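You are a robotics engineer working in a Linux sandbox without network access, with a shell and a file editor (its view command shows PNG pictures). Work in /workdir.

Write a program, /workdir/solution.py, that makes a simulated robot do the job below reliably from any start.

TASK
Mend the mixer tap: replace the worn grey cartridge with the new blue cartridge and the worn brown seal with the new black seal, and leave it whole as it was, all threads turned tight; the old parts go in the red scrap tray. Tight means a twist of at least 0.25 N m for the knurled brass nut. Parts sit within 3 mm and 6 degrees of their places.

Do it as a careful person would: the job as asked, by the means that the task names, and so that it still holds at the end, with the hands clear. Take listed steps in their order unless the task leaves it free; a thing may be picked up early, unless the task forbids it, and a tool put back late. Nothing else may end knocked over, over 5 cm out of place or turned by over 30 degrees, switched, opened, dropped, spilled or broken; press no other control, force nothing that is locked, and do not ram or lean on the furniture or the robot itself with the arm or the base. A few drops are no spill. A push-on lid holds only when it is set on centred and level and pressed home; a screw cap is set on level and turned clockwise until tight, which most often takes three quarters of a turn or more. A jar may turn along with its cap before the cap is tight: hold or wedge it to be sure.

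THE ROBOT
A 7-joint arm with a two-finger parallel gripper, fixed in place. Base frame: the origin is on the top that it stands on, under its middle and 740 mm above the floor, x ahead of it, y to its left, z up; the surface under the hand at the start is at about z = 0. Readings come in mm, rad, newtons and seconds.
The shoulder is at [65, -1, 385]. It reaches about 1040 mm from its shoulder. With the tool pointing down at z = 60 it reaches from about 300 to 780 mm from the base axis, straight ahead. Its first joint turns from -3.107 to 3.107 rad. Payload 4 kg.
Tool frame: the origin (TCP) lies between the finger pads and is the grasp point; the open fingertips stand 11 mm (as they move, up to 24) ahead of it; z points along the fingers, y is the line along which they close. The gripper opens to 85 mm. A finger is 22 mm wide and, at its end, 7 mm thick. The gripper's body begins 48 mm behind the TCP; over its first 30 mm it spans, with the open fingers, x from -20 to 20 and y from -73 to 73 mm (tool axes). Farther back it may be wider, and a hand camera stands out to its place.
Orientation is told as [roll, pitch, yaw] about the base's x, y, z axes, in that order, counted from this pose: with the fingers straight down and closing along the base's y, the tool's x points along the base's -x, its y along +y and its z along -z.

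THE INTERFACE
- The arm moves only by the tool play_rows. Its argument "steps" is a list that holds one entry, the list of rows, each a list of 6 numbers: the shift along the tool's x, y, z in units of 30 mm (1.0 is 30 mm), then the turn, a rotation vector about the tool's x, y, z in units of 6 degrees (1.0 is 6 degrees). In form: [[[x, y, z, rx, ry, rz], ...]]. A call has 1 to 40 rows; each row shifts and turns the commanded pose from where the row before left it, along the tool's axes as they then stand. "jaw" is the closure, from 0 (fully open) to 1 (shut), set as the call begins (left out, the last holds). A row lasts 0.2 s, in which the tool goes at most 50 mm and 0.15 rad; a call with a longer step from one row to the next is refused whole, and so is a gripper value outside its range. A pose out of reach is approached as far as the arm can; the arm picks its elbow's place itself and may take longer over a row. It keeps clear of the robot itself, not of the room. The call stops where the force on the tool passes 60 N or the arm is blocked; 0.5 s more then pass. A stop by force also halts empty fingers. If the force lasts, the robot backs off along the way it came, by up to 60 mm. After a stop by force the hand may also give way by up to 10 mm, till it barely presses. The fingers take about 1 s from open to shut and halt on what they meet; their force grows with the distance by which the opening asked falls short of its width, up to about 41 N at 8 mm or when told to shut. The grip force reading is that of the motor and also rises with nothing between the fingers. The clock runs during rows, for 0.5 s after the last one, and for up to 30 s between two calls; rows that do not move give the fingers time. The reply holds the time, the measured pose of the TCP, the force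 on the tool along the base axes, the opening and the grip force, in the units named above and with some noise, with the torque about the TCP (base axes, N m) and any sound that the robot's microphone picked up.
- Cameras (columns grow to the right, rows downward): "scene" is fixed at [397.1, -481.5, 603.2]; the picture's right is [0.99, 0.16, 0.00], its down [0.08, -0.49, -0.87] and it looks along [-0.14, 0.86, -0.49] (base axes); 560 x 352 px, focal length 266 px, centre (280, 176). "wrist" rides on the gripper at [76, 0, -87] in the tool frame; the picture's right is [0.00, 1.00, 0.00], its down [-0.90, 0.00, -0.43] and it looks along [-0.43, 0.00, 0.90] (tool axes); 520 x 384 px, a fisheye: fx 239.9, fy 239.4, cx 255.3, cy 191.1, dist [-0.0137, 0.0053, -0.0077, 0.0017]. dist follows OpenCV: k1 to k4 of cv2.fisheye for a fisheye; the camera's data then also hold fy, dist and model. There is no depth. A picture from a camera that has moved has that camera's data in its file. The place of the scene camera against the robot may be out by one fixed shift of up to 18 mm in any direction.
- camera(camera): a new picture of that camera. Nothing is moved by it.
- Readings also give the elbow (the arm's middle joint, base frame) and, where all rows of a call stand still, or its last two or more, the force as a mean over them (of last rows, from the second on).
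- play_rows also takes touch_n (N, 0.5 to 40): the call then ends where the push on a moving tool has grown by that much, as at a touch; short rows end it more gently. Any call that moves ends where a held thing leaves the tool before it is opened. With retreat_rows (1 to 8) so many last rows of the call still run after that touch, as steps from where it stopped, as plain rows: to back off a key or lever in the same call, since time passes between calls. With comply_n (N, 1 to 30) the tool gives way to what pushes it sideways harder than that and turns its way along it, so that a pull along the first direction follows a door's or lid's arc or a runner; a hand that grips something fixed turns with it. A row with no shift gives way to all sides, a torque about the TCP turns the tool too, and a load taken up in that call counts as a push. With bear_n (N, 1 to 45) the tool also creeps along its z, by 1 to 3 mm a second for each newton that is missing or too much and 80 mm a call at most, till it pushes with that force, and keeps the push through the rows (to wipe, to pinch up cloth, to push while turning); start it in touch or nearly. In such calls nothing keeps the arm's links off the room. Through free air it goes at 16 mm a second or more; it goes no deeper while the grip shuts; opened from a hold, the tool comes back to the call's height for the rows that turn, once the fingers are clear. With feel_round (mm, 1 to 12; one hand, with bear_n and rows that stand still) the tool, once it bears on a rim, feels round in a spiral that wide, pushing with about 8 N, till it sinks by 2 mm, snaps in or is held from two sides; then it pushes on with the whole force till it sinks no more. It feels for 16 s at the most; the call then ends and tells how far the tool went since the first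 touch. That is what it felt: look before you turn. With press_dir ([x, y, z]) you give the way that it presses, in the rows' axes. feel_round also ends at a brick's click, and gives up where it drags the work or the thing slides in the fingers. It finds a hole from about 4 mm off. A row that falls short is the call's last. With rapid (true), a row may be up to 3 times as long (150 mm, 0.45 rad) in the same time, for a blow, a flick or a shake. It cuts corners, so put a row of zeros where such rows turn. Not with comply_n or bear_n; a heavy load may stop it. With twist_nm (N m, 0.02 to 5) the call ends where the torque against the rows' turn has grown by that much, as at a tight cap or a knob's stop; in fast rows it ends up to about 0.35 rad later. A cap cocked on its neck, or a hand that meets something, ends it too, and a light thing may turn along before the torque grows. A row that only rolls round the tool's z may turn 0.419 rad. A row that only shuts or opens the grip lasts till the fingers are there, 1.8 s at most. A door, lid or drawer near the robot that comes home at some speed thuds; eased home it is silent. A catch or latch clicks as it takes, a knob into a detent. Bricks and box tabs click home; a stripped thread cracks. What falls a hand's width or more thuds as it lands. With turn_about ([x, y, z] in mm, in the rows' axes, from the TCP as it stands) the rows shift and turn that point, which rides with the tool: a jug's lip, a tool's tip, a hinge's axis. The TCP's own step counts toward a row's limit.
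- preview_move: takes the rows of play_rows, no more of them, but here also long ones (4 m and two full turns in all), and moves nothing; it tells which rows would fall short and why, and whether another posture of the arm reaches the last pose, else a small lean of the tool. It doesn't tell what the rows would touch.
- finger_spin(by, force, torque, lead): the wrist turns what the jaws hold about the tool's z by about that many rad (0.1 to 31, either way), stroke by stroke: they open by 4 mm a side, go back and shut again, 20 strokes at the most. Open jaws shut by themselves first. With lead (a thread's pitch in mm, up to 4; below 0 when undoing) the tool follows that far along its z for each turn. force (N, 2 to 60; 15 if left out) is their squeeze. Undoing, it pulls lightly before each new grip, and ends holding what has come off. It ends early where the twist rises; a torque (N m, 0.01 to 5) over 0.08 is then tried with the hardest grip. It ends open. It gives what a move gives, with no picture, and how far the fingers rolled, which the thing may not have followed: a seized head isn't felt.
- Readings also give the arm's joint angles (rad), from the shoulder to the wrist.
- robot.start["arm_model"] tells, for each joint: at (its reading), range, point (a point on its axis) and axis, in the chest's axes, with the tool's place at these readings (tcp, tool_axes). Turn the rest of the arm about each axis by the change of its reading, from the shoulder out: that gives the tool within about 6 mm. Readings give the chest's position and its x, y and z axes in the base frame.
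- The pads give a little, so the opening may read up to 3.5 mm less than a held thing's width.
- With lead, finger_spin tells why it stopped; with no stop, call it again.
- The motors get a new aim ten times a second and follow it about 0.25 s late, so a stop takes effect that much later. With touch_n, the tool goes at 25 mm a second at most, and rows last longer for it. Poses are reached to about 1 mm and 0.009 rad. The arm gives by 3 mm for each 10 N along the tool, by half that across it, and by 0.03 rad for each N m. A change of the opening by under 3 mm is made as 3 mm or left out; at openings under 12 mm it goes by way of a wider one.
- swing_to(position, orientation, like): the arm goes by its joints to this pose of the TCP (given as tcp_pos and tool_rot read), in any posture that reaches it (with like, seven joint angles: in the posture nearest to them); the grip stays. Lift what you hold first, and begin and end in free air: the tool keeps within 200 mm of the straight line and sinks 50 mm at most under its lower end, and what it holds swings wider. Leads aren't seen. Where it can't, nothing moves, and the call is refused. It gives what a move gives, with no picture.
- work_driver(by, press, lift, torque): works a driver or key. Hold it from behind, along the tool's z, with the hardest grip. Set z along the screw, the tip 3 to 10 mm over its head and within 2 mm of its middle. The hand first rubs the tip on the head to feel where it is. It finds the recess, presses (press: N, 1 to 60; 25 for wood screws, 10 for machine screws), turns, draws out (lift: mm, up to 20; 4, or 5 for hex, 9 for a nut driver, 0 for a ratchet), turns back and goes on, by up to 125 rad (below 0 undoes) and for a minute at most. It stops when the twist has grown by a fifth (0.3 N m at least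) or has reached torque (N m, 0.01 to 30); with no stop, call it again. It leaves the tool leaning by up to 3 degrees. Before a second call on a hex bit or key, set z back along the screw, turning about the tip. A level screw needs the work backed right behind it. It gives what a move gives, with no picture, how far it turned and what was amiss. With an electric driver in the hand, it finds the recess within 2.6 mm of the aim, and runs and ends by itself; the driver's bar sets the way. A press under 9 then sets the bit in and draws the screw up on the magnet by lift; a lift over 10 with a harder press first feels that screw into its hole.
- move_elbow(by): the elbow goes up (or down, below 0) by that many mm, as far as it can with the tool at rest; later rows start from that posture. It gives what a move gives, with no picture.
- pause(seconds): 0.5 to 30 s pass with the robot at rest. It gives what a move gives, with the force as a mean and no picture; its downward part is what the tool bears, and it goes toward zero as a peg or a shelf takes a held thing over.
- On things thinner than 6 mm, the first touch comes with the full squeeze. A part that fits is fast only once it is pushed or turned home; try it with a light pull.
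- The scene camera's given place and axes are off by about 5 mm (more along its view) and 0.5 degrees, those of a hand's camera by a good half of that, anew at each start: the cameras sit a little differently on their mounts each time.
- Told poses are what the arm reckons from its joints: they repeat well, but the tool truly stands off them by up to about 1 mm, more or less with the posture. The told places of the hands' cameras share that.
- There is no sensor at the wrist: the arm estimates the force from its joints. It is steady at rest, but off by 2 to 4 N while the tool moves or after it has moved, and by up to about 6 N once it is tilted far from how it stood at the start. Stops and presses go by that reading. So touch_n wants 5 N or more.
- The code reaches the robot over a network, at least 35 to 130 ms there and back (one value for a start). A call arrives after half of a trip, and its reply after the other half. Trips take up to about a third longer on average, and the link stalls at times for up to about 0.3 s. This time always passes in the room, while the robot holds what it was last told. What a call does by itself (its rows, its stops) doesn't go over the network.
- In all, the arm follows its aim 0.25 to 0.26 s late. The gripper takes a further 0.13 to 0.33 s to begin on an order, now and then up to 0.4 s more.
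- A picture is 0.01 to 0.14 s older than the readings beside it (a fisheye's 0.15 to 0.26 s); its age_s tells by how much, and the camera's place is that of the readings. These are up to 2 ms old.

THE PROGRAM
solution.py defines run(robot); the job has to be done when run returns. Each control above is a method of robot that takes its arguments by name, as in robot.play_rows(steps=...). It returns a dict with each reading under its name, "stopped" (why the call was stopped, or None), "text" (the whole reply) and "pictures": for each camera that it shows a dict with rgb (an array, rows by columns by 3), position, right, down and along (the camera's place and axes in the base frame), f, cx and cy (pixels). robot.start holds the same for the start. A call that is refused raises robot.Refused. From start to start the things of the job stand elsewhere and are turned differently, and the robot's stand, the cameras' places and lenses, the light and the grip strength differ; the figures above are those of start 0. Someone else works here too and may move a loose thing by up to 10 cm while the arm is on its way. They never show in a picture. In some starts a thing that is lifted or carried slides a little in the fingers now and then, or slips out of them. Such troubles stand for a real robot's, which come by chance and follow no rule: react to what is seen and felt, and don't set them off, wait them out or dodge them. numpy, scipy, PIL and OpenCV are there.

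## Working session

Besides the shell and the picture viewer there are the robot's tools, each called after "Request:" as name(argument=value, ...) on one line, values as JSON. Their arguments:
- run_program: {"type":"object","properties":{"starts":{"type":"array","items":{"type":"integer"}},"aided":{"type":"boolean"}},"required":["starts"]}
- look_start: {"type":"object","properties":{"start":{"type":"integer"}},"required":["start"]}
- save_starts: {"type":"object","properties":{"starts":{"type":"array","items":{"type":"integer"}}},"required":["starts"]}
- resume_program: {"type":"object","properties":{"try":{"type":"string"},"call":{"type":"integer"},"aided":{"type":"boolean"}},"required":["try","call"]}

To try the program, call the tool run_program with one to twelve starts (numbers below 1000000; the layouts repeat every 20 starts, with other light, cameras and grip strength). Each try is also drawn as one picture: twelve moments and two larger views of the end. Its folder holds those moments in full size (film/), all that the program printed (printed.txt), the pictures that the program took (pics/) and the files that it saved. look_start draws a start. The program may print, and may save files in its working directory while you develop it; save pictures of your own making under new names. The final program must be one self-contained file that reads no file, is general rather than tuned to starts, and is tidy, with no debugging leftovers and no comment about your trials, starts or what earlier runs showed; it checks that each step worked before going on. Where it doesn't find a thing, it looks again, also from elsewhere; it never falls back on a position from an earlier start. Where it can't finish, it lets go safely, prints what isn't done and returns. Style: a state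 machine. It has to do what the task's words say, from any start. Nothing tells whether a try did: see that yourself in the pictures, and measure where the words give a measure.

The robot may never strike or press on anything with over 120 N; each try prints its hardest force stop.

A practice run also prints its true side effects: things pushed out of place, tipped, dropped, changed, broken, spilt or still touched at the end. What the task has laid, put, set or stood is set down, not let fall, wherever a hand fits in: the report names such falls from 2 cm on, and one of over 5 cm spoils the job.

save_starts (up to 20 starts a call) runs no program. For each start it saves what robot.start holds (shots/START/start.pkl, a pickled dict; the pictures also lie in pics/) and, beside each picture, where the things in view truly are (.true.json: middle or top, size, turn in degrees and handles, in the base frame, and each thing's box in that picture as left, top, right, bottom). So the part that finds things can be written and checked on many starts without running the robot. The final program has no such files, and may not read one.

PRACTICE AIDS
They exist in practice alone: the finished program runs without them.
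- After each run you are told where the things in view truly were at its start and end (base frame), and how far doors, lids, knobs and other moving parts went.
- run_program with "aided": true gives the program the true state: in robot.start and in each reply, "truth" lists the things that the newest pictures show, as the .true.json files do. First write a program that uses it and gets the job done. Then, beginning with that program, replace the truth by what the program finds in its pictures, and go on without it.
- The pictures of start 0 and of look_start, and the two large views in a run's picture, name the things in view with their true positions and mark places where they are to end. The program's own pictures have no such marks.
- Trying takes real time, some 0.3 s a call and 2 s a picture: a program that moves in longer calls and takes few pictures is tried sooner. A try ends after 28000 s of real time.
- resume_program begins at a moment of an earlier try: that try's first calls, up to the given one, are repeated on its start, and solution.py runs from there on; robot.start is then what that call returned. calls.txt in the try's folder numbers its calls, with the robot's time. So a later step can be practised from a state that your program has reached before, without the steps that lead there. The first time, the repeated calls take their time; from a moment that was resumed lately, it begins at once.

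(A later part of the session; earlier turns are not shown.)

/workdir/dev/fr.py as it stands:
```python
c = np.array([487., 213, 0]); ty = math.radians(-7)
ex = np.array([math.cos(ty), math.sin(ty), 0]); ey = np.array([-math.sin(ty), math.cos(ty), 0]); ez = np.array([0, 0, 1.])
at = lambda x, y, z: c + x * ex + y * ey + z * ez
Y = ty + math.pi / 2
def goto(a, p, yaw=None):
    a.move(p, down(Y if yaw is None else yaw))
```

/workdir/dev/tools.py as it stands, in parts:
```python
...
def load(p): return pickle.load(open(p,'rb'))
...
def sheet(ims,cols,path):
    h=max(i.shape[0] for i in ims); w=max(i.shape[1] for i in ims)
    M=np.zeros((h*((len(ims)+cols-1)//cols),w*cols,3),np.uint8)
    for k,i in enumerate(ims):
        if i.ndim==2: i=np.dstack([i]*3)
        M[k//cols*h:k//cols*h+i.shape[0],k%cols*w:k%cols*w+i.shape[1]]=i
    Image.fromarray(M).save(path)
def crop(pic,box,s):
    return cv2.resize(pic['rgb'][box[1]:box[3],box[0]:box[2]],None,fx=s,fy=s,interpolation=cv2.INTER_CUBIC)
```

View /tmp/b.png

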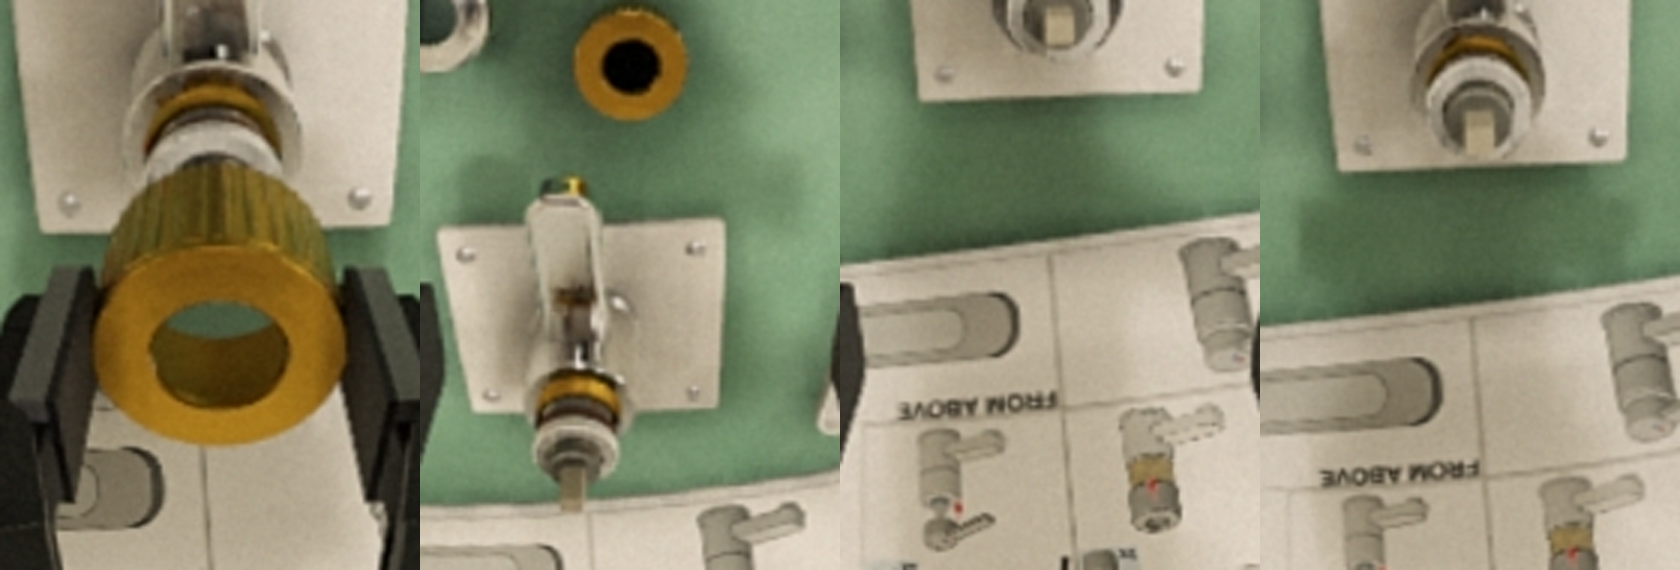

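```bash
cd /workdir/dev && cat > base.py <<'EOF'
import math, pickle, json
import numpy as np
import cv2
from scipy.spatial.transform import Rotation as Rot

R0 = np.diag([-1.0, 1.0, -1.0])
def rpy2R(rpy): return Rot.from_euler('xyz', rpy).as_matrix() @ R0
def down(yaw): return rpy2R([0, 0, yaw])
def wrap(a): return (a + math.pi) % (2 * math.pi) - math.pi
def tip(w):
    y = 37.6 - (85 - w) / 2
    return 11 + (math.sqrt(57.1 ** 2 - y * y) - 43) * 13 / 14.1
def az(p): return math.atan2(p[1], p[0] - 60)

class Arm:
    def __init__(s, robot):
        s.r = robot; s.last = robot.start; s.truth = {}
        s.note(robot.start); s.cp = s.p
        q7 = s.last['joint angles'][6]
        y = s.last['tool_rot'][2]
        s.yaw = q7 - math.pi + az(s.p) + wrap(y - (q7 - math.pi + az(s.p)))
        s.tilt = np.array(s.last['tool_rot'][:2]) * (np.abs(s.last['tool_rot'][:2]).max() > 0.012)
    def sync(s):
        s.cp = s.p; s.yaw += wrap(s.last['tool_rot'][2] - s.yaw); s.tilt = np.array(s.last['tool_rot'][:2])
    def note(s, rep):
        if 'tcp_pos' in rep: s.last = rep
        for t in rep.get('truth') or []: s.truth[t['name']] = t
        return rep
    @property
    def p(s): return np.array(s.last['tcp_pos'], float)
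    @property
    def F(s): return np.array(s.last['ft_force'], float)
    def unwrap(s, p, yaw): return az(p) - math.pi + wrap(yaw - az(p) + math.pi)
    def move(s, p, yaw=None, step=40.0, turn=0.14, hold=0, raw=False, tilt=(0, 0), **kw):
        p = np.asarray(p, float)
        yaw = s.yaw if yaw is None else yaw if raw else s.unwrap(p, yaw)
        a0, a1 = np.array([*s.tilt, s.yaw]), np.array([*tilt, yaw])
        p0 = s.cp
        n = max(1, math.ceil(max(np.linalg.norm(p - p0) / step, abs(yaw - s.yaw) / turn)))
        P = [p0 + (p - p0) * i / n for i in range(n + 1)]; Rs = [rpy2R(a0 + (a1 - a0) * i / n) for i in range(n + 1)]
        rows = [[*map(float, Rs[i].T @ (P[i + 1] - P[i]) / 30), *map(float, Rot.from_matrix(Rs[i].T @ Rs[i + 1]).as_rotvec() / math.radians(6))] for i in range(n)] + [[0.0] * 6] * hold
        while rows:
            rep = s.note(s.r.play_rows(steps=[rows[:40]], **kw)); rows = rows[40:]
            if rep['stopped']: break
        if rep['stopped']:
            if 'row\'s line' in rep['stopped'] and np.linalg.norm(p - p0) > 2:
                d = p - p0; t = (s.p - p0) @ d / (d @ d); s.cp = p0 + t * d; s.yaw = a0[2] + t * (yaw - a0[2])
            else:
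                s.yaw = (s.yaw + yaw) / 2; s.sync()
        else:
            s.cp, s.yaw, s.tilt = p, yaw, np.array(tilt, float)
        return rep
    def z(s, z, **kw): return s.move([s.cp[0], s.cp[1], z], **kw)
    def jaw(s, w, n=1):
        return s.note(s.r.play_rows(steps=[[[0.0] * 6] * n], jaw=float(np.clip(1 - w / 85.0, 0, 1))))
    def show(s, tag=''):
        l = s.last
        print(tag, 't', l['clock'], 'p', l['tcp_pos'], 'e', (s.p - s.cp).round(1), 'ey', round(wrap(l['tool_rot'][2] - s.yaw), 3), 'F', l['ft_force'], 'Tz', l['ft_torque'][2], 'w', l['width'], l['finger_force'], (l['stopped'] or '')[:45], l.get('sound', ''))
    def extra(s):
        skip = ('clock', 'tcp_pos', 'tool_rot', 'ft_', 'width', 'finger_force', 'elbow', 'chest', 'mean force', 'joint')
        print('   |', ' | '.join(l for l in s.last['text'].split('\n') if not l.startswith(skip)))
    def snap(s, name, cam='wrist'):
        rep = s.note(s.r.camera(camera=cam))
        pic = rep['pictures'][cam]
        d = dict(pic); d['tcp'] = s.last['tcp_pos']; d['rot'] = s.last['tool_rot']; d['truth'] = rep.get('truth'); d['width'] = s.last['width']
        pickle.dump(d, open(f'{name}.pkl', 'wb'))
        return pic
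    def tell(s, *names):
        for t in s.last.get('truth') or []:
            if any(k in t['name'] for k in names): print('   ', t['name'], t.get('centre'), t['size'], t['yaw'], t.get('tilt'), t.get('foot_top_z'))
EOF
cat > e6.py <<'EOF'
def run(robot):
    a = Arm(robot)
    a.move(at(0, 0, 99), Y); a.jaw(60)
    y0 = a.unwrap(a.cp, Y); z = 99
    a.move(at(0, 0, z), Y); a.jaw(0); a.show('grip')
    for k in range(6):
        a.move(at(0, 0, z), y0 + 0.02 * (k + 1), raw=True); a.show('loosen')
    for i in range(11):
        if i: a.jaw(0)
        z += 0.75; a.move(at(0, 0, z), y0 + math.pi, raw=True, turn=0.3)
        if i >= 5:
            a.show(f'roll {i}')
            a.z(z + 5, step=2.5, hold=2); a.show('pull')
            if a.p[2] > z + 3.5: break
            a.z(z)
        a.jaw(60); a.move(at(0, 0, z), y0, raw=True, turn=0.41)
    a.z(170, step=8); a.show('up'); a.move(at(0, 0, 170), Y); a.snap('n1'); a.tell('nut')
    a.move(at(-30, -190, 170)); a.z(45); a.z(15, touch_n=6, step=2); a.show('touch')
    a.jaw(70); a.z(90); a.snap('np')
    a.z(180); a.move(at(0, 0, 180)); a.z(135); a.snap('w0'); a.tell('ring', 'seal', 'nut')
    a.jaw(50); a.z(92.5 + tip(35)); a.jaw(0); a.show('ring'); a.z(175, step=10); a.snap('w1'); a.tell('ring', 'seal')
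    a.move(at(90, -260, 170)); a.z(45); a.z(15, touch_n=6, step=2); a.show('touch')
    a.jaw(55); a.z(90); a.snap('wp'); a.tell('ring')
    a.z(180); a.move(at(0, 0, 180)); a.z(135); a.snap('b0'); a.tell('seal')
    a.z(84.5 + tip(33)); a.jaw(0); a.show('seal'); a.z(175, step=10); a.show('up'); a.snap('b1'); a.tell('seal', 'cartridge')
    a.move(at(220, -20, 170)); a.z(48); a.z(15, touch_n=6, step=2); a.show('touch')
    a.jaw(50); a.z(90); a.snap('bp'); a.tell('seal')
    a.z(180); a.move(at(0, 0, 180)); a.z(135); a.snap('c0')
    a.z(88 + tip(23)); a.jaw(0); a.show('cart')
    for k in range(4):
        a.z(a.cp[2] + 2); a.show('up')
    a.z(175, step=10); a.show('up'); a.snap('c1'); a.tell('cartridge')
    a.move(at(160, -20, 170)); a.z(80); a.z(50, touch_n=6, step=2); a.show('touch')
    a.jaw(50); a.z(180); a.move(at(0, 0, 180)); a.move(at(0, 30, 120)); a.snap('e0'); a.move(at(0, 76, 110)); a.snap('e1'); a.tell('cartridge', 'seal')
    a.move(at(0, 0, 180))
EOF
cat base.py fr.py e6.py > ../solution.py
```

```text
(no output)
```

Request:
resume_program(try="004_start3", call=71, aided=true)

```text
start 3: the program ran to its end; ended at 261 s after 111 calls; force stops 0; side effects: none; picture: runs/007_start3/film.png
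truly, at the start (base frame, mm): new blue cartridge middle [314.0, 263.0, 40.0], turned -15.0 degrees; new black seal middle [258.0, 278.0, 8.0], turned -15.0 degrees; chrome shroud middle [487.0, 213.0, 87.0], turned -7.0 degrees; mixer handle middle [483.0, 182.0, 119.0], turned -7.0 degrees; red scrap tray top [673.0, 171.0, 4.0], turned -7.0 degrees; tap leaflet middle [513.0, 449.0, 133.0], turned 0.0 degrees; spares tray middle [285.0, 271.0, 8.0], turned -15.0 degrees; red scrap tray middle [673.0, 171.0, 8.0], turned -7.0 degrees
truly, at the end (base frame, mm): new blue cartridge middle [314.0, 263.0, 40.0], turned -15.0 degrees; new black seal middle [258.0, 278.0, 8.0], turned -15.0 degrees; pressure ring middle [543.0, -57.0, 4.0], turned -7.0 degrees; chrome shroud middle [516.0, 38.0, 19.0], turned -7.0 degrees; mixer handle middle [592.0, -3.0, 13.0], turned -5.0 degrees; knurled brass nut middle [433.0, 29.0, 16.0], turned -6.0 degrees; worn grey cartridge middle [643.0, 172.0, 40.0], turned -6.0 degrees; worn brown seal middle [703.0, 165.0, 8.0], turned -6.0 degrees; red scrap tray top [673.0, 171.0, 4.0], turned -7.0 degrees; tap leaflet middle [513.0, 449.0, 133.0], turned 0.0 degrees; red scrap tray middle [673.0, 171.0, 8.0], turned -7.0 degrees; spares tray middle [285.0, 271.0, 8.0], turned -15.0 degrees
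ng [487.0, 213.0, 155.0] [35.0, 35.0, 7.0] -6.0 0 [151.0, 158.0]
    worn brown seal [487.0, 213.0, 87.0] [33.0, 33.0, 8.0] -7.0 0 [83.0, 91.0]
touch t 207.4 p [543.9, -56.2, 24.4] e [-0.7 -0.2 -0. ] ey -0.009 F [1.0, -0.3, -1.1] Tz 0.05 w 34.8 28.3 stopped in row 13: the force on the tool chan 
    pressure ring [543.0, -57.0, 4.0] [35.0, 35.0, 7.0] -7.0 0 [0.0, 7.0]
seal t 218.1 p [486.8, 213.0, 108.1] e [-0.2  0.   0.7] ey -0.009 F [-2.9, -0.5, 0.3] Tz 0.04 w 32.7 27.6  
up t 220.8 p [486.7, 212.3, 174.6] e [-0.3 -0.7 -0.4] ey -0.011 F [1.1, -1.5, -0.9] Tz 0.04 w 16.5 28.0  
    new blue cartridge [314.0, 263.0, 40.0] [36.0, 30.0, 72.0] -15.0 0 [4.0, 76.0]
    new black seal [258.0, 278.0, 8.0] [33.0, 33.0, 8.0] -15.0 0 [4.0, 12.0]
    worn grey cartridge [487.0, 213.0, 89.0] [36.0, 30.0, 72.0] -7.0 0 [53.0, 125.0]
    worn brown seal [487.0, 212.0, 150.0] [33.0, 33.0, 8.0] -7.0 0 [146.0, 154.0]
touch t 228.5 p [703.3, 164.8, 32.3] e [ 0.4 -1.5  0. ] ey -0.009 F [-0.1, 0.7, 0.5] Tz 0.08 w 16.5 27.8 stopped in row 12: the force on the tool chan 
    new black seal [258.0, 278.0, 8.0] [33.0, 33.0, 8.0] -15.0 0 [4.0, 12.0]
    worn brown seal [703.0, 165.0, 8.0] [33.0, 33.0, 8.0] -6.0 0 [4.0, 12.0]
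cart t 239.1 p [487.0, 213.2, 111.7] e [0.  0.2 0.1] ey -0.009 F [-1.4, -1.9, 2.3] Tz 0.02 w 21.9 27.4  
up t 239.9 p [487.1, 213.2, 111.7] e [ 0.1  0.2 -1.9] ey -0.009 F [-1.5, -2.4, -2.9] Tz 0.04 w 21.9 27.8  
up t 240.7 p [487.0, 213.2, 111.8] e [ 0.   0.2 -3.8] ey -0.009 F [0.1, -0.9, -9.2] Tz 0.0 w 21.9 28.3  
up t 241.5 p [487.1, 213.2, 114.9] e [ 0.1  0.2 -2.7] ey -0.009 F [0.5, -1.8, -10.7] Tz -0.14 w 21.9 27.3  
up t 242.2 p [487.0, 213.4, 116.8] e [ 0.   0.4 -2.8] ey -0.011 F [1.8, -1.9, -10.3] Tz -0.12 w 21.9 28.2  
up t 244.8 p [487.7, 212.8, 174.9] e [ 0.7 -0.2 -0.1] ey -0.009 F [-0.5, -0.9, 0.0] Tz 0.07 w 21.9 28.1  
    new blue cartridge [314.0, 263.0, 40.0] [36.0, 30.0, 72.0] -15.0 0 [4.0, 76.0]
    worn grey cartridge [487.0, 212.0, 152.0] [36.0, 30.0, 72.0] -7.0 0 [116.0, 188.0]
touch t 251.2 p [643.3, 172.2, 62.7] e [-0.1 -1.4  0. ] ey -0.009 F [0.8, -2.8, -0.8] Tz 0.07 w 21.9 27.8 stopped in row 11: the force on the tool chan 
    new blue cartridge [314.0, 263.0, 40.0] [36.0, 30.0, 72.0] -15.0 0 [4.0, 76.0]
    new black seal [258.0, 278.0, 8.0] [33.0, 33.0, 8.0] -15.0 0 [4.0, 12.0]
    worn grey cartridge [643.0, 172.0, 40.0] [36.0, 30.0, 72.0] -6.0 0 [4.0, 76.0]
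    worn brown seal [703.0, 165.0, 8.0] [33.0, 33.0, 8.0] -6.0 0 [4.0, 12.0]
```

```bash
cd /workdir/dev; head -26 ../runs/007_start3/printed.txt | cut -c1-170; python3 -c "
from tools import *
r='../runs/007_start3/'
ims=[crop(load(r+n+'.pkl'),(195,150,315,300),3) for n in ('np','w0','w1','wp','b0','b1','c0','c1','e0')]+[crop(load(r+'e1.pkl'),(195,20,315,170),3)]
sheet(ims,5,'/tmp/b.png')
"
```

```text
grip t 84.3 p [486.6, 212.9, 99.5] e [-0.4 -0.1  0.5] ey -0.004 F [-2.0, -2.0, 1.5] Tz -0.06 w 44.8 27.1  
loosen t 85.1 p [486.6, 212.9, 99.5] e [-0.4 -0.1  0.5] ey -0.015 F [-2.9, -2.1, 0.1] Tz -0.23 w 44.8 27.2  
loosen t 85.9 p [486.6, 212.9, 99.5] e [-0.4 -0.1  0.5] ey -0.014 F [-2.6, -1.9, -0.1] Tz -0.1 w 44.8 27.3  
loosen t 86.6 p [486.6, 213.0, 99.5] e [-0.4  0.   0.5] ey -0.006 F [-2.6, -1.0, -0.1] Tz -0.13 w 44.8 27.2  
loosen t 87.4 p [486.6, 213.0, 99.5] e [-0.4  0.   0.5] ey -0.012 F [-0.8, -0.3, -1.9] Tz -0.05 w 44.8 27.3  
loosen t 88.2 p [486.6, 213.0, 99.5] e [-0.4  0.   0.5] ey -0.008 F [-2.7, -2.8, -1.2] Tz -0.09 w 44.8 27.5  
loosen t 89.0 p [486.6, 212.9, 99.5] e [-0.4 -0.1  0.5] ey -0.005 F [-1.6, -3.2, -1.5] Tz -0.05 w 44.8 27.3  
roll 5 t 138.1 p [486.6, 212.9, 104.9] e [-0.4 -0.1  1.4] ey -0.003 F [-4.2, -0.5, 0.1] Tz -0.06 w 44.8 27.2  
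pull t 139.5 p [486.6, 212.8, 104.9] e [-0.4 -0.2 -3.6] ey -0.005 F [-1.7, 1.7, -12.3] Tz 0.02 w 44.8 27.1  
roll 6 t 150.2 p [486.4, 212.6, 106.1] e [-0.6 -0.4  1.8] ey -0.002 F [-3.6, 1.0, -1.6] Tz -0.05 w 44.8 27.5  
pull t 151.5 p [486.4, 212.6, 106.1] e [-0.6 -0.4 -3.2] ey -0.002 F [-1.7, 2.6, -10.6] Tz 0.0 w 44.8 26.9  
roll 7 t 161.4 p [486.3, 212.3, 106.9] e [-0.7 -0.7  1.9] ey -0.007 F [-0.1, -0.7, -0.9] Tz 0.08 w 44.8 27.5  
pull t 162.8 p [486.3, 212.3, 107.0] e [-0.7 -0.7 -3. ] ey -0.009 F [0.9, -0.3, -13.5] Tz 0.14 w 44.8 27.4  
roll 8 t 173.3 p [486.9, 212.2, 108.3] e [-0.1 -0.8  2.5] ey -0.002 F [-1.1, 1.0, -0.1] Tz 0.08 w 44.8 27.7  
pull t 174.7 p [487.5, 211.9, 112.9] e [ 0.5 -1.1  2.2] ey -0.007 F [0.3, -0.1, -2.1] Tz 0.01 w 44.8 27.5  
up t 176.9 p [487.3, 212.0, 173.0] e [ 0.3 -1.   3. ] ey -0.007 F [-0.6, 2.2, -2.4] Tz -0.03 w 44.8 26.5  
    knurled brass nut [487.0, 213.0, 156.0] [45.0, 45.0, 32.0] -6.0 0 [140.0, 172.0]
touch t 188.6 p [433.1, 28.9, 32.8] e [-1.   0.8  0. ] ey -0.009 F [0.9, -1.2, 0.2] Tz 0.23 w 44.8 27.3 stopped in row 10: the force on the tool chan 
    knurled brass nut [433.0, 29.0, 16.0] [45.0, 45.0, 32.0] -6.0 0 [0.0, 32.0]
ring t 198.8 p [487.5, 213.3, 115.4] e [0.5 0.3 0.2] ey -0.009 F [0.3, -0.5, 0.8] Tz 0.04 w 34.8 27.9  
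    new black seal [258.0, 278.0, 8.0] [33.0, 33.0, 8.0] -15.0 0 [4.0, 12.0]
    pressure ring [487.0, 213.0, 155.0] [35.0, 35.0, 7.0] -6.0 0 [151.0, 158.0]
    worn brown seal [487.0, 213.0, 87.0] [33.0, 33.0, 8.0] -7.0 0 [83.0, 91.0]
touch t 207.4 p [543.9, -56.2, 24.4] e [-0.7 -0.2 -0. ] ey -0.009 F [1.0, -0.3, -1.1] Tz 0.05 w 34.8 28.3 stopped in row 13: the force on the tool chan 
    pressure ring [543.0, -57.0, 4.0] [35.0, 35.0, 7.0] -7.0 0 [0.0, 7.0]
seal t 218.1 p [486.8, 213.0, 108.1] e [-0.2  0.   0.7] ey -0.009 F [-2.9, -0.5, 0.3] Tz 0.04 w 32.7 27.6  
```

View /tmp/b.png

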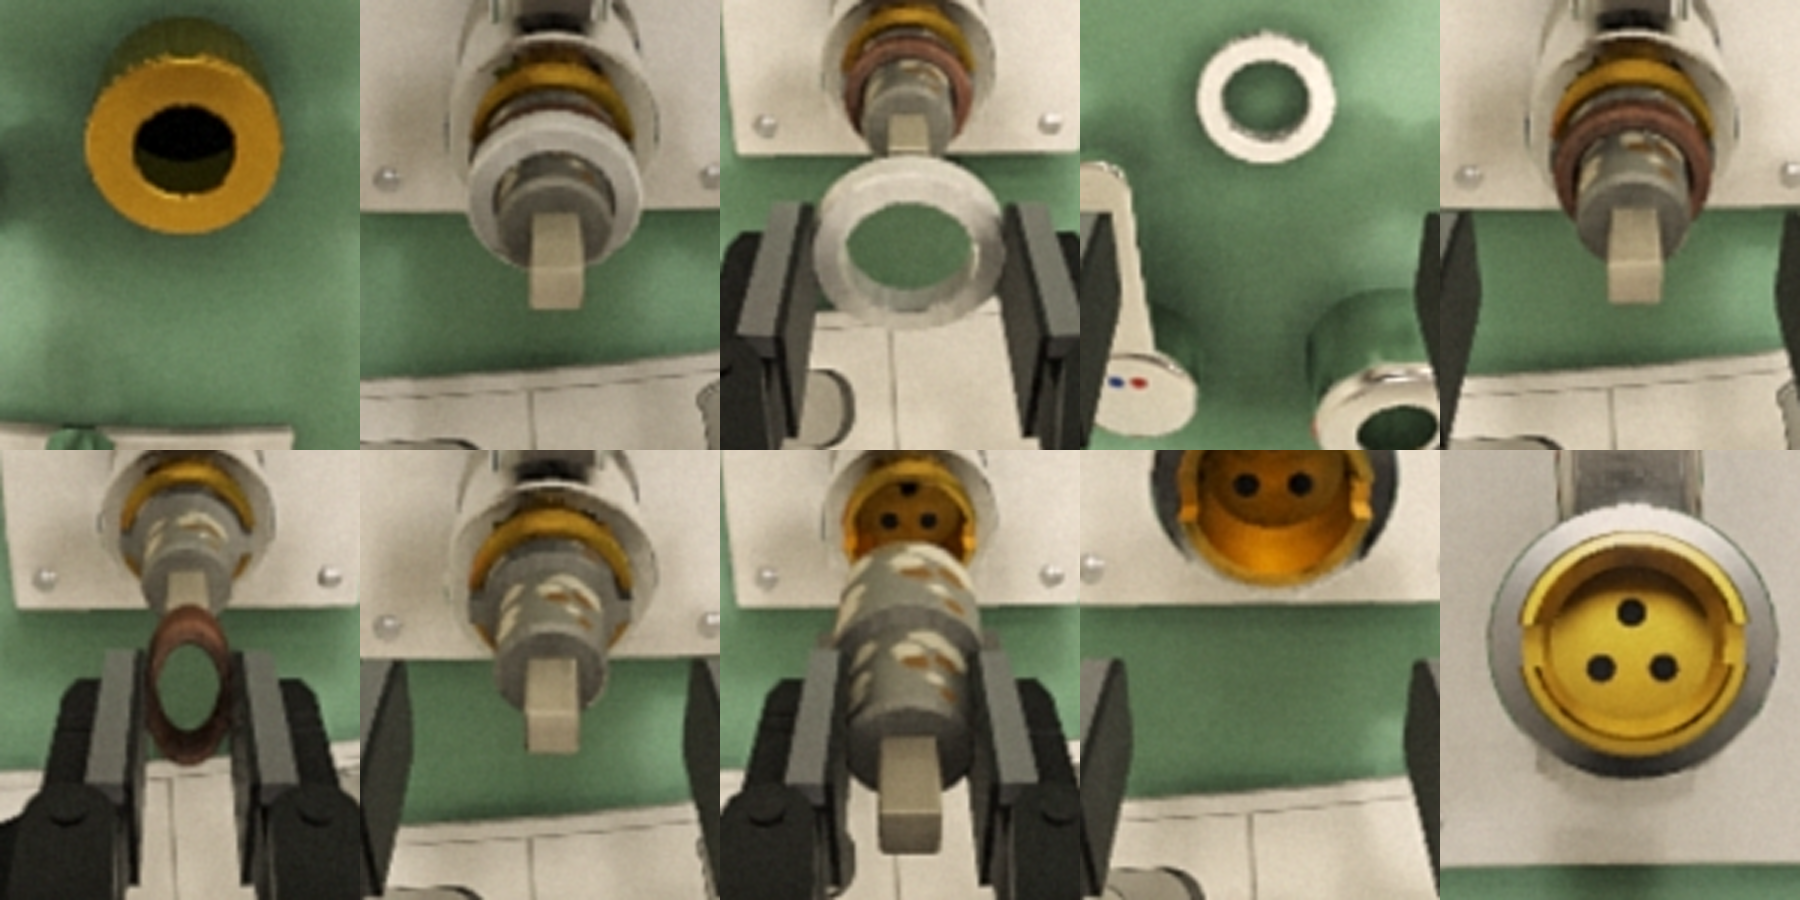

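```bash
cd /workdir/dev && python3 - <<'EOF'
s=open('base.py').read()
s=s.replace("    def z(s, z, **kw)","""    def go(s, p, yaw=None, tol=0.6, tries=3, **kw):
        s.move(p, yaw, **kw)
        for k in range(tries):
            e = s.p - s.cp; ey = wrap(s.last['tool_rot'][2] - s.yaw)
            if np.abs(e).max() < tol and abs(ey) < 0.012: break
            p, y = s.cp.copy(), s.yaw
            s.cp = s.cp + e * 0.8; s.yaw += ey * 0.8
            s.move(p, y, raw=True)
    def z(s, z, **kw)""")
open('base.py','w').write(s)
EOF
cat > e7.py <<'EOF'
def run(robot):
    a = Arm(robot)
    cy = math.radians(-15) + math.pi / 2
    a.move([314, 263, 180], cy); a.jaw(50)
    a.move([314, 263, 100], cy); a.snap('k0'); a.move([314, 263, 100], cy + math.pi / 2); a.snap('k1'); a.move([314, 263, 100], cy + math.pi); a.snap('k2')
    a.go([314, 263, 63], cy); a.jaw(0); a.show('cart'); a.snap('k3')
    a.z(190, step=15); a.move(at(0, 0, 190), Y); a.go(at(0, 0, 146), Y); a.show('over'); a.snap('k4'); a.tell('blue')
    for z in (140, 136, 132, 126, 120, 116, 113, 111, 109, 107, 105):
        a.z(z, step=2); a.show('in')
    a.extra(); a.z(111); a.jaw(45); a.z(140); a.tell('blue'); a.snap('k5'); a.tell('blue')
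    a.z(180); a.move([258, 278, 180], cy); a.go([258, 278, 60]); a.go([258, 278, 5.5 + tip(33)])
    for w in (40, 36, 33, 30):
        a.jaw(w); a.show(f'jaw {w}')
    a.z(180, step=15); a.show('up'); a.move(at(0, 0, 180), Y); a.go(at(0, 0, 155), Y); a.snap('k6'); a.tell('black')
    for z in (140, 133, 130, 127, 120, 112, 109, 107, 105):
        a.z(z, step=2); a.show('in')
    a.extra(); a.snap('k7'); a.tell('black'); a.z(108); a.jaw(45); a.z(140); a.snap('k8'); a.tell('black')
EOF
cat base.py fr.py e7.py > ../solution.py
```

```text
(no output)
```

Request:
resume_program(try="007_start3", call=182, aided=true)

```text
start 3: the program ran to its end; ended at 335 s after 63 calls; force stops 0; side effects: none; picture: runs/008_start3/film.png
truly, at the start (base frame, mm): new blue cartridge middle [314.0, 263.0, 40.0], turned -15.0 degrees; new black seal middle [258.0, 278.0, 8.0], turned -15.0 degrees; chrome shroud middle [487.0, 213.0, 87.0], turned -7.0 degrees; mixer handle middle [483.0, 182.0, 119.0], turned -7.0 degrees; red scrap tray top [673.0, 171.0, 4.0], turned -7.0 degrees; tap leaflet middle [513.0, 449.0, 133.0], turned 0.0 degrees; spares tray middle [285.0, 271.0, 8.0], turned -15.0 degrees; red scrap tray middle [673.0, 171.0, 8.0], turned -7.0 degrees
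truly, at the end (base frame, mm): new blue cartridge middle [487.0, 213.0, 89.0], turned -7.0 degrees; new black seal middle [258.0, 278.0, 8.0], turned -15.0 degrees; pressure ring middle [543.0, -57.0, 4.0], turned -7.0 degrees; chrome shroud middle [516.0, 38.0, 19.0], turned -7.0 degrees; mixer handle middle [592.0, -3.0, 13.0], turned -5.0 degrees; knurled brass nut middle [433.0, 29.0, 16.0], turned -6.0 degrees; worn grey cartridge middle [643.0, 172.0, 40.0], turned -6.0 degrees; worn brown seal middle [703.0, 165.0, 8.0], turned -6.0 degrees; red scrap tray top [673.0, 171.0, 4.0], turned -7.0 degrees; red scrap tray middle [673.0, 171.0, 8.0], turned -7.0 degrees; tap leaflet middle [513.0, 449.0, 133.0], turned 0.0 degrees; spares tray middle [285.0, 271.0, 8.0], turned -15.0 degrees
1.7] ey 0.0 F [-0.9, -1.8, 1.9] Tz 0.19 w 21.9 28.2  
in t 292.9 p [486.9, 213.1, 117.7] e [-0.1  0.1  1.7] ey 0.0 F [-0.6, -0.4, 1.0] Tz 0.18 w 21.9 28.0  
in t 293.9 p [486.6, 213.2, 114.6] e [-0.4  0.2  1.6] ey 0.0 F [-0.8, -1.0, 2.8] Tz 0.14 w 21.9 27.6  
in t 294.7 p [486.9, 213.2, 112.4] e [-0.1  0.2  1.4] ey 0.0 F [-1.0, 0.0, 2.1] Tz 0.12 w 21.9 27.4  
in t 295.5 p [487.1, 213.1, 111.9] e [0.1 0.1 2.9] ey 0.0 F [-1.4, -0.7, 5.5] Tz 0.15 w 21.9 28.3  
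in t 296.3 p [487.1, 213.1, 111.9] e [0.1 0.1 4.9] ey 0.0 F [-2.3, -1.4, 8.8] Tz 0.16 w 21.9 28.1  
in t 297.1 p [487.1, 213.1, 111.9] e [0.1 0.1 6.9] ey 0.0 F [-3.8, -1.6, 13.5] Tz 0.2 w 21.9 27.6  
   | 
    new blue cartridge [487.0, 213.0, 89.0] [36.0, 30.0, 72.0] -7.0 0 [53.0, 125.0]
    new blue cartridge [487.0, 213.0, 89.0] [36.0, 30.0, 72.0] -7.0 0 [53.0, 125.0]
jaw 40 t 309.5 p [258.2, 278.2, 28.7] e [0.2 0.2 0.3] ey 0.005 F [-0.5, 0.5, 0.9] Tz 0.05 w 40.8 0.0  
jaw 36 t 310.8 p [258.2, 278.2, 28.7] e [0.2 0.2 0.3] ey 0.005 F [-0.3, 0.4, 0.9] Tz 0.04 w 36.5 0.2  
jaw 33 t 312.1 p [258.2, 278.2, 28.7] e [0.2 0.2 0.3] ey 0.005 F [-0.5, 0.7, 0.7] Tz 0.04 w 32.7 0.8  
jaw 30 t 313.3 p [258.2, 278.2, 28.6] e [0.2 0.2 0.2] ey 0.005 F [-0.5, 0.4, 0.8] Tz 0.04 w 30.5 0.8  
up t 316.1 p [258.1, 277.5, 181.4] e [ 0.1 -0.5  1.4] ey 0.005 F [0.9, 0.4, -0.9] Tz -0.11 w 30.0 0.1  
    new black seal [258.0, 278.0, 8.0] [33.0, 33.0, 8.0] -15.0 0 [4.0, 12.0]
in t 322.7 p [487.3, 213.1, 139.8] e [ 0.3  0.1 -0.2] ey 0.0 F [1.4, -0.7, -0.4] Tz 0.16 w 30.0 0.0  
in t 324.0 p [486.9, 212.9, 132.6] e [-0.1 -0.1 -0.4] ey 0.0 F [0.5, 1.2, 0.0] Tz 0.16 w 30.0 0.1  
in t 325.0 p [487.1, 212.8, 129.9] e [ 0.1 -0.2 -0.1] ey 0.0 F [-0.2, -0.1, -0.9] Tz 0.1 w 30.0 0.1  
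in t 326.0 p [487.4, 213.2, 127.2] e [0.4 0.2 0.2] ey 0.0 F [0.3, -0.5, -0.8] Tz 0.06 w 30.0 0.2  
in t 327.4 p [486.9, 212.7, 119.7] e [-0.1 -0.3 -0.3] ey 0.0 F [-1.3, 0.4, -0.1] Tz 0.05 w 30.0 0.0  
in t 328.8 p [487.2, 212.9, 111.7] e [ 0.2 -0.1 -0.3] ey 0.0 F [0.0, -0.6, 0.1] Tz 0.11 w 30.0 0.1  
in t 329.8 p [487.3, 212.9, 109.0] e [ 0.3 -0.1  0. ] ey 0.0 F [0.3, -0.4, -0.2] Tz 0.12 w 30.0 0.1  
in t 330.6 p [487.1, 212.8, 106.6] e [ 0.1 -0.2 -0.4] ey 0.0 F [-1.9, -0.3, 0.6] Tz 0.1 w 30.0 0.1  
in t 331.4 p [486.9, 212.9, 105.4] e [-0.1 -0.1  0.4] ey 0.0 F [-1.7, -1.0, 1.8] Tz 0.17 w 30.0 0.0  
   | 
    new black seal [258.0, 278.0, 8.0] [33.0, 33.0, 8.0] -15.0 0 [4.0, 12.0]
    new black seal [258.0, 278.0, 8.0] [33.0, 33.0, 8.0] -15.0 0 [4.0, 12.0]
```

```bash
cd /workdir/dev; head -20 ../runs/008_start3/printed.txt | cut -c1-170; python3 -c "
from tools import *
r='../runs/008_start3/'
ims=[crop(load(r+n+'.pkl'),(195,150,315,300),3) for n in ['k%d'%i for i in range(9)]]
sheet(ims,5,'/tmp/b.png')
"
```

```text
cart t 277.4 p [314.4, 262.6, 62.9] e [ 0.4 -0.4 -0.1] ey -0.002 F [2.6, -0.8, 0.5] Tz 0.1 w 21.9 28.0  
over t 286.3 p [487.3, 213.7, 146.2] e [0.3 0.7 0.2] ey 0.0 F [0.6, 0.5, -2.7] Tz 0.12 w 21.9 27.4  
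    new blue cartridge [487.0, 214.0, 123.0] [36.0, 30.0, 72.0] -7.0 0 [87.0, 159.0]
in t 287.6 p [487.5, 212.8, 140.0] e [ 0.5 -0.2  0. ] ey 0.0 F [3.0, 0.1, -0.8] Tz 0.12 w 21.9 27.5  
in t 288.5 p [486.9, 212.9, 136.1] e [-0.1 -0.1  0.1] ey -0.002 F [0.5, -0.6, -0.5] Tz 0.11 w 21.9 27.9  
in t 289.5 p [487.1, 212.8, 132.9] e [ 0.1 -0.2  0.9] ey -0.002 F [-0.7, -1.9, 1.4] Tz 0.06 w 21.9 27.4  
in t 290.8 p [487.0, 213.0, 127.8] e [0.  0.  1.8] ey -0.002 F [-1.1, -2.7, 2.6] Tz 0.1 w 21.9 27.8  
in t 291.9 p [486.7, 213.3, 121.7] e [-0.3  0.3  1.7] ey 0.0 F [-0.9, -1.8, 1.9] Tz 0.19 w 21.9 28.2  
in t 292.9 p [486.9, 213.1, 117.7] e [-0.1  0.1  1.7] ey 0.0 F [-0.6, -0.4, 1.0] Tz 0.18 w 21.9 28.0  
in t 293.9 p [486.6, 213.2, 114.6] e [-0.4  0.2  1.6] ey 0.0 F [-0.8, -1.0, 2.8] Tz 0.14 w 21.9 27.6  
in t 294.7 p [486.9, 213.2, 112.4] e [-0.1  0.2  1.4] ey 0.0 F [-1.0, 0.0, 2.1] Tz 0.12 w 21.9 27.4  
in t 295.5 p [487.1, 213.1, 111.9] e [0.1 0.1 2.9] ey 0.0 F [-1.4, -0.7, 5.5] Tz 0.15 w 21.9 28.3  
in t 296.3 p [487.1, 213.1, 111.9] e [0.1 0.1 4.9] ey 0.0 F [-2.3, -1.4, 8.8] Tz 0.16 w 21.9 28.1  
in t 297.1 p [487.1, 213.1, 111.9] e [0.1 0.1 6.9] ey 0.0 F [-3.8, -1.6, 13.5] Tz 0.2 w 21.9 27.6  
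   | 
    new blue cartridge [487.0, 213.0, 89.0] [36.0, 30.0, 72.0] -7.0 0 [53.0, 125.0]
    new blue cartridge [487.0, 213.0, 89.0] [36.0, 30.0, 72.0] -7.0 0 [53.0, 125.0]
jaw 40 t 309.5 p [258.2, 278.2, 28.7] e [0.2 0.2 0.3] ey 0.005 F [-0.5, 0.5, 0.9] Tz 0.05 w 40.8 0.0  
jaw 36 t 310.8 p [258.2, 278.2, 28.7] e [0.2 0.2 0.3] ey 0.005 F [-0.3, 0.4, 0.9] Tz 0.04 w 36.5 0.2  
jaw 33 t 312.1 p [258.2, 278.2, 28.7] e [0.2 0.2 0.3] ey 0.005 F [-0.5, 0.7, 0.7] Tz 0.04 w 32.7 0.8  
```

View /tmp/b.png

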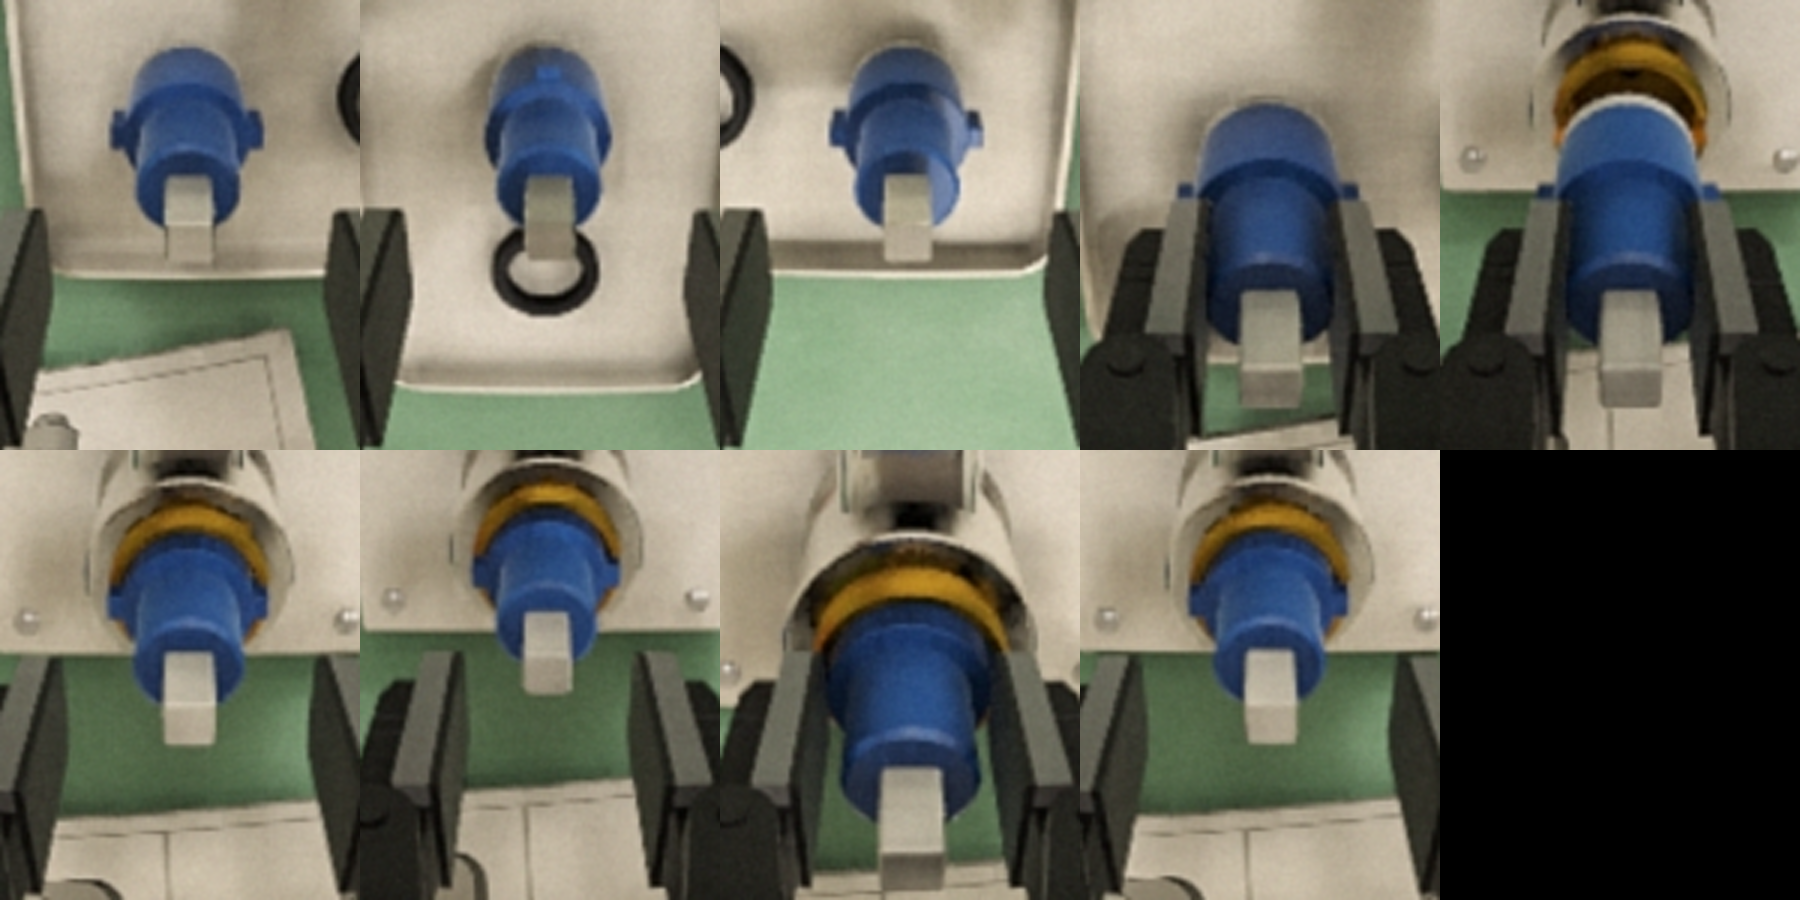

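```bash
cd /workdir/dev && grep -n "" ../runs/008_start3/calls.txt | sed -n '215,232p' | tr '\n' ';'; cat > e8.py <<'EOF'
def run(robot):
    a = Arm(robot)
    cy = math.radians(-15) + math.pi / 2
    z0 = 5.5 + tip(33)
    for i, ws in enumerate(((30,), (28,), (26,), (23,), (31,))):
        a.go([258, 278, z0], cy)
        for w in ws:
            a.jaw(w, 2); a.show(f'jaw {w}')
        a.snap(f'g{i}')
        a.z(z0 + 15, step=3); a.show('up'); a.snap(f'u{i}'); a.tell('black')
        a.z(z0, step=3); a.jaw(42)
EOF
cat base.py fr.py e8.py > ../solution.py
```

```text
215:215 300.8 s camera;216:216 301.8 s play_rows;217:217 303.7 s play_rows;218:218 305.1 s play_rows;219:219 305.8 s play_rows;220:220 306.6 s play_rows;221:221 307.6 s play_rows;222:222 308.3 s play_rows;223:223 309.5 s play_rows;224:224 310.8 s play_rows;225:225 312.1 s play_rows;226:226 313.3 s play_rows;227:227 316.1 s play_rows;228:228 318.0 s play_rows;229:229 319.6 s play_rows;230:230 320.4 s play_rows;231:231 320.4 s camera;232:232 322.7 s play_rows;
```

Request:
resume_program(try="008_start3", call=223, aided=true)

```text
start 3: the program ran to its end; ended at 356 s after 42 calls; force stops 0; side effects: none; picture: runs/009_start3/film.png
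truly, at the start (base frame, mm): new blue cartridge middle [314.0, 263.0, 40.0], turned -15.0 degrees; new black seal middle [258.0, 278.0, 8.0], turned -15.0 degrees; chrome shroud middle [487.0, 213.0, 87.0], turned -7.0 degrees; mixer handle middle [483.0, 182.0, 119.0], turned -7.0 degrees; red scrap tray top [673.0, 171.0, 4.0], turned -7.0 degrees; tap leaflet middle [513.0, 449.0, 133.0], turned 0.0 degrees; spares tray middle [285.0, 271.0, 8.0], turned -15.0 degrees; red scrap tray middle [673.0, 171.0, 8.0], turned -7.0 degrees
truly, at the end (base frame, mm): new blue cartridge middle [487.0, 213.0, 89.0], turned -7.0 degrees; new black seal middle [258.0, 279.0, 8.0], turned -14.0 degrees; pressure ring middle [543.0, -57.0, 4.0], turned -7.0 degrees; chrome shroud middle [516.0, 38.0, 19.0], turned -7.0 degrees; mixer handle middle [592.0, -3.0, 13.0], turned -5.0 degrees; knurled brass nut middle [433.0, 29.0, 16.0], turned -6.0 degrees; worn grey cartridge middle [643.0, 172.0, 40.0], turned -6.0 degrees; worn brown seal middle [703.0, 165.0, 8.0], turned -6.0 degrees; red scrap tray top [673.0, 171.0, 4.0], turned -7.0 degrees; spares tray middle [283.0, 272.0, 8.0], turned -15.0 degrees; tap leaflet middle [513.0, 449.0, 133.0], turned 0.0 degrees; basin mixer box middle [30.0, 528.0, 30.0], turned -4.0 degrees; red scrap tray middle [673.0, 171.0, 8.0], turned -7.0 degrees
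jaw 30 t 311.8 p [258.2, 278.3, 28.8] e [0.2 0.3 0.4] ey -0.004 F [0.3, 0.5, -0.8] Tz -0.01 w 30.5 1.4  
up t 313.5 p [258.4, 278.1, 43.5] e [0.4 0.1 0.1] ey -0.004 F [1.7, -0.8, 0.4] Tz -0.05 w 29.7 0.0  
    new black seal [257.0, 278.0, 8.0] [33.0, 33.0, 8.0] -15.0 0 [4.0, 12.0]
jaw 28 t 322.4 p [257.7, 278.9, 27.6] e [-0.3  0.9 -0.8] ey 0.0 F [1.6, 0.2, 1.7] Tz 0.03 w 28.9 1.0  
up t 324.1 p [257.9, 278.9, 41.2] e [-0.1  0.9 -2.2] ey 0.0 F [-0.2, 0.9, -1.6] Tz -0.01 w 28.4 0.1  
    new black seal [257.0, 278.0, 8.0] [33.0, 33.0, 8.0] -14.0 0 [4.0, 12.0]
jaw 26 t 333.9 p [258.6, 278.2, 27.6] e [ 0.6  0.2 -0.8] ey 0.002 F [1.7, -0.1, 10.8] Tz 0.04 w 27.3 0.4  
up t 336.1 p [258.5, 278.0, 40.1] e [ 0.5  0.  -3.3] ey 0.0 F [1.4, 0.1, -2.7] Tz -0.07 w 26.7 2.0  
    new black seal [258.0, 278.0, 18.0] [33.0, 33.0, 8.0] -14.0 0 [14.0, 22.0]
jaw 23 t 342.1 p [258.5, 278.2, 28.4] e [ 0.5  0.2 -0. ] ey 0.0 F [-0.2, -1.5, 0.1] Tz -0.07 w 24.0 2.9  
up t 343.8 p [258.2, 278.5, 39.8] e [ 0.2  0.5 -3.6] ey 0.0 F [-1.2, -0.6, -0.8] Tz -0.16 w 24.0 3.1  
    new black seal [258.0, 278.0, 20.0] [33.0, 33.0, 8.0] -14.0 0 [16.0, 24.0]
jaw 31 t 351.1 p [257.9, 278.5, 28.9] e [-0.1  0.5  0.5] ey 0.002 F [0.5, 0.1, -0.8] Tz 0.0 w 32.1 1.0  
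up t 352.8 p [257.9, 278.3, 43.6] e [-0.1  0.3  0.2] ey 0.002 F [0.8, -3.4, -0.4] Tz -0.03 w 32.1 1.4  
    new black seal [258.0, 278.0, 23.0] [33.0, 33.0, 8.0] -14.0 0 [19.0, 27.0]
```

```bash
cd /workdir/dev; python3 -c "
from tools import *
r='../runs/009_start3/'
ims=[crop(load(r+n+'.pkl'),(205,185,305,275),3) for n in ['g%d'%i for i in range(5)]+['u%d'%i for i in range(5)]]
sheet(ims,5,'/tmp/b.png')
"
```

```text
(no output)
```

View /tmp/b.png

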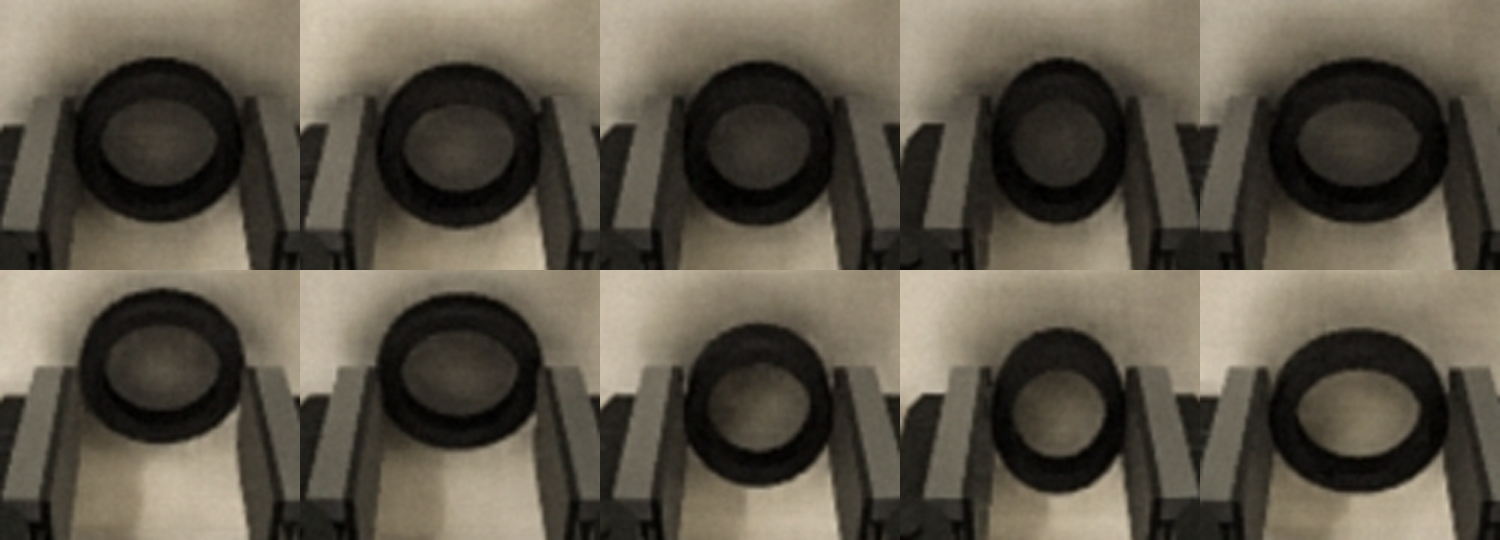

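```bash
cd /workdir/dev && cat > e8.py <<'EOF'
def run(robot):
    a = Arm(robot)
    cy = math.radians(-15) + math.pi / 2
    z0 = 5.5 + tip(33)
    P = [258, 278]
    for i, w in enumerate((31, 31, 30, 30, 29, 28, 32, 31, 30, 29, 28, 27, 30, 31)):
        a.go([*P, z0 + 3], cy); a.z(z0)
        a.jaw(w, 3); w0, f0, p0 = a.last['width'], a.last['finger_force'], a.p
        a.z(z0 + 20, step=5); a.snap(f'u{i}'); t = a.truth['new black seal']
        print(w, 'w', w0, f0, '->', a.last['width'], a.last['finger_force'], 'z0', p0[2], 'rose', round(a.p[2] - p0[2], 1), t['centre'], t['tilt'], a.last['stopped'])
        a.z(z0 + 1, step=4); a.jaw(42); P = t['centre'][:2]
EOF
cat base.py fr.py e8.py > ../solution.py
```

```text
(no output)
```

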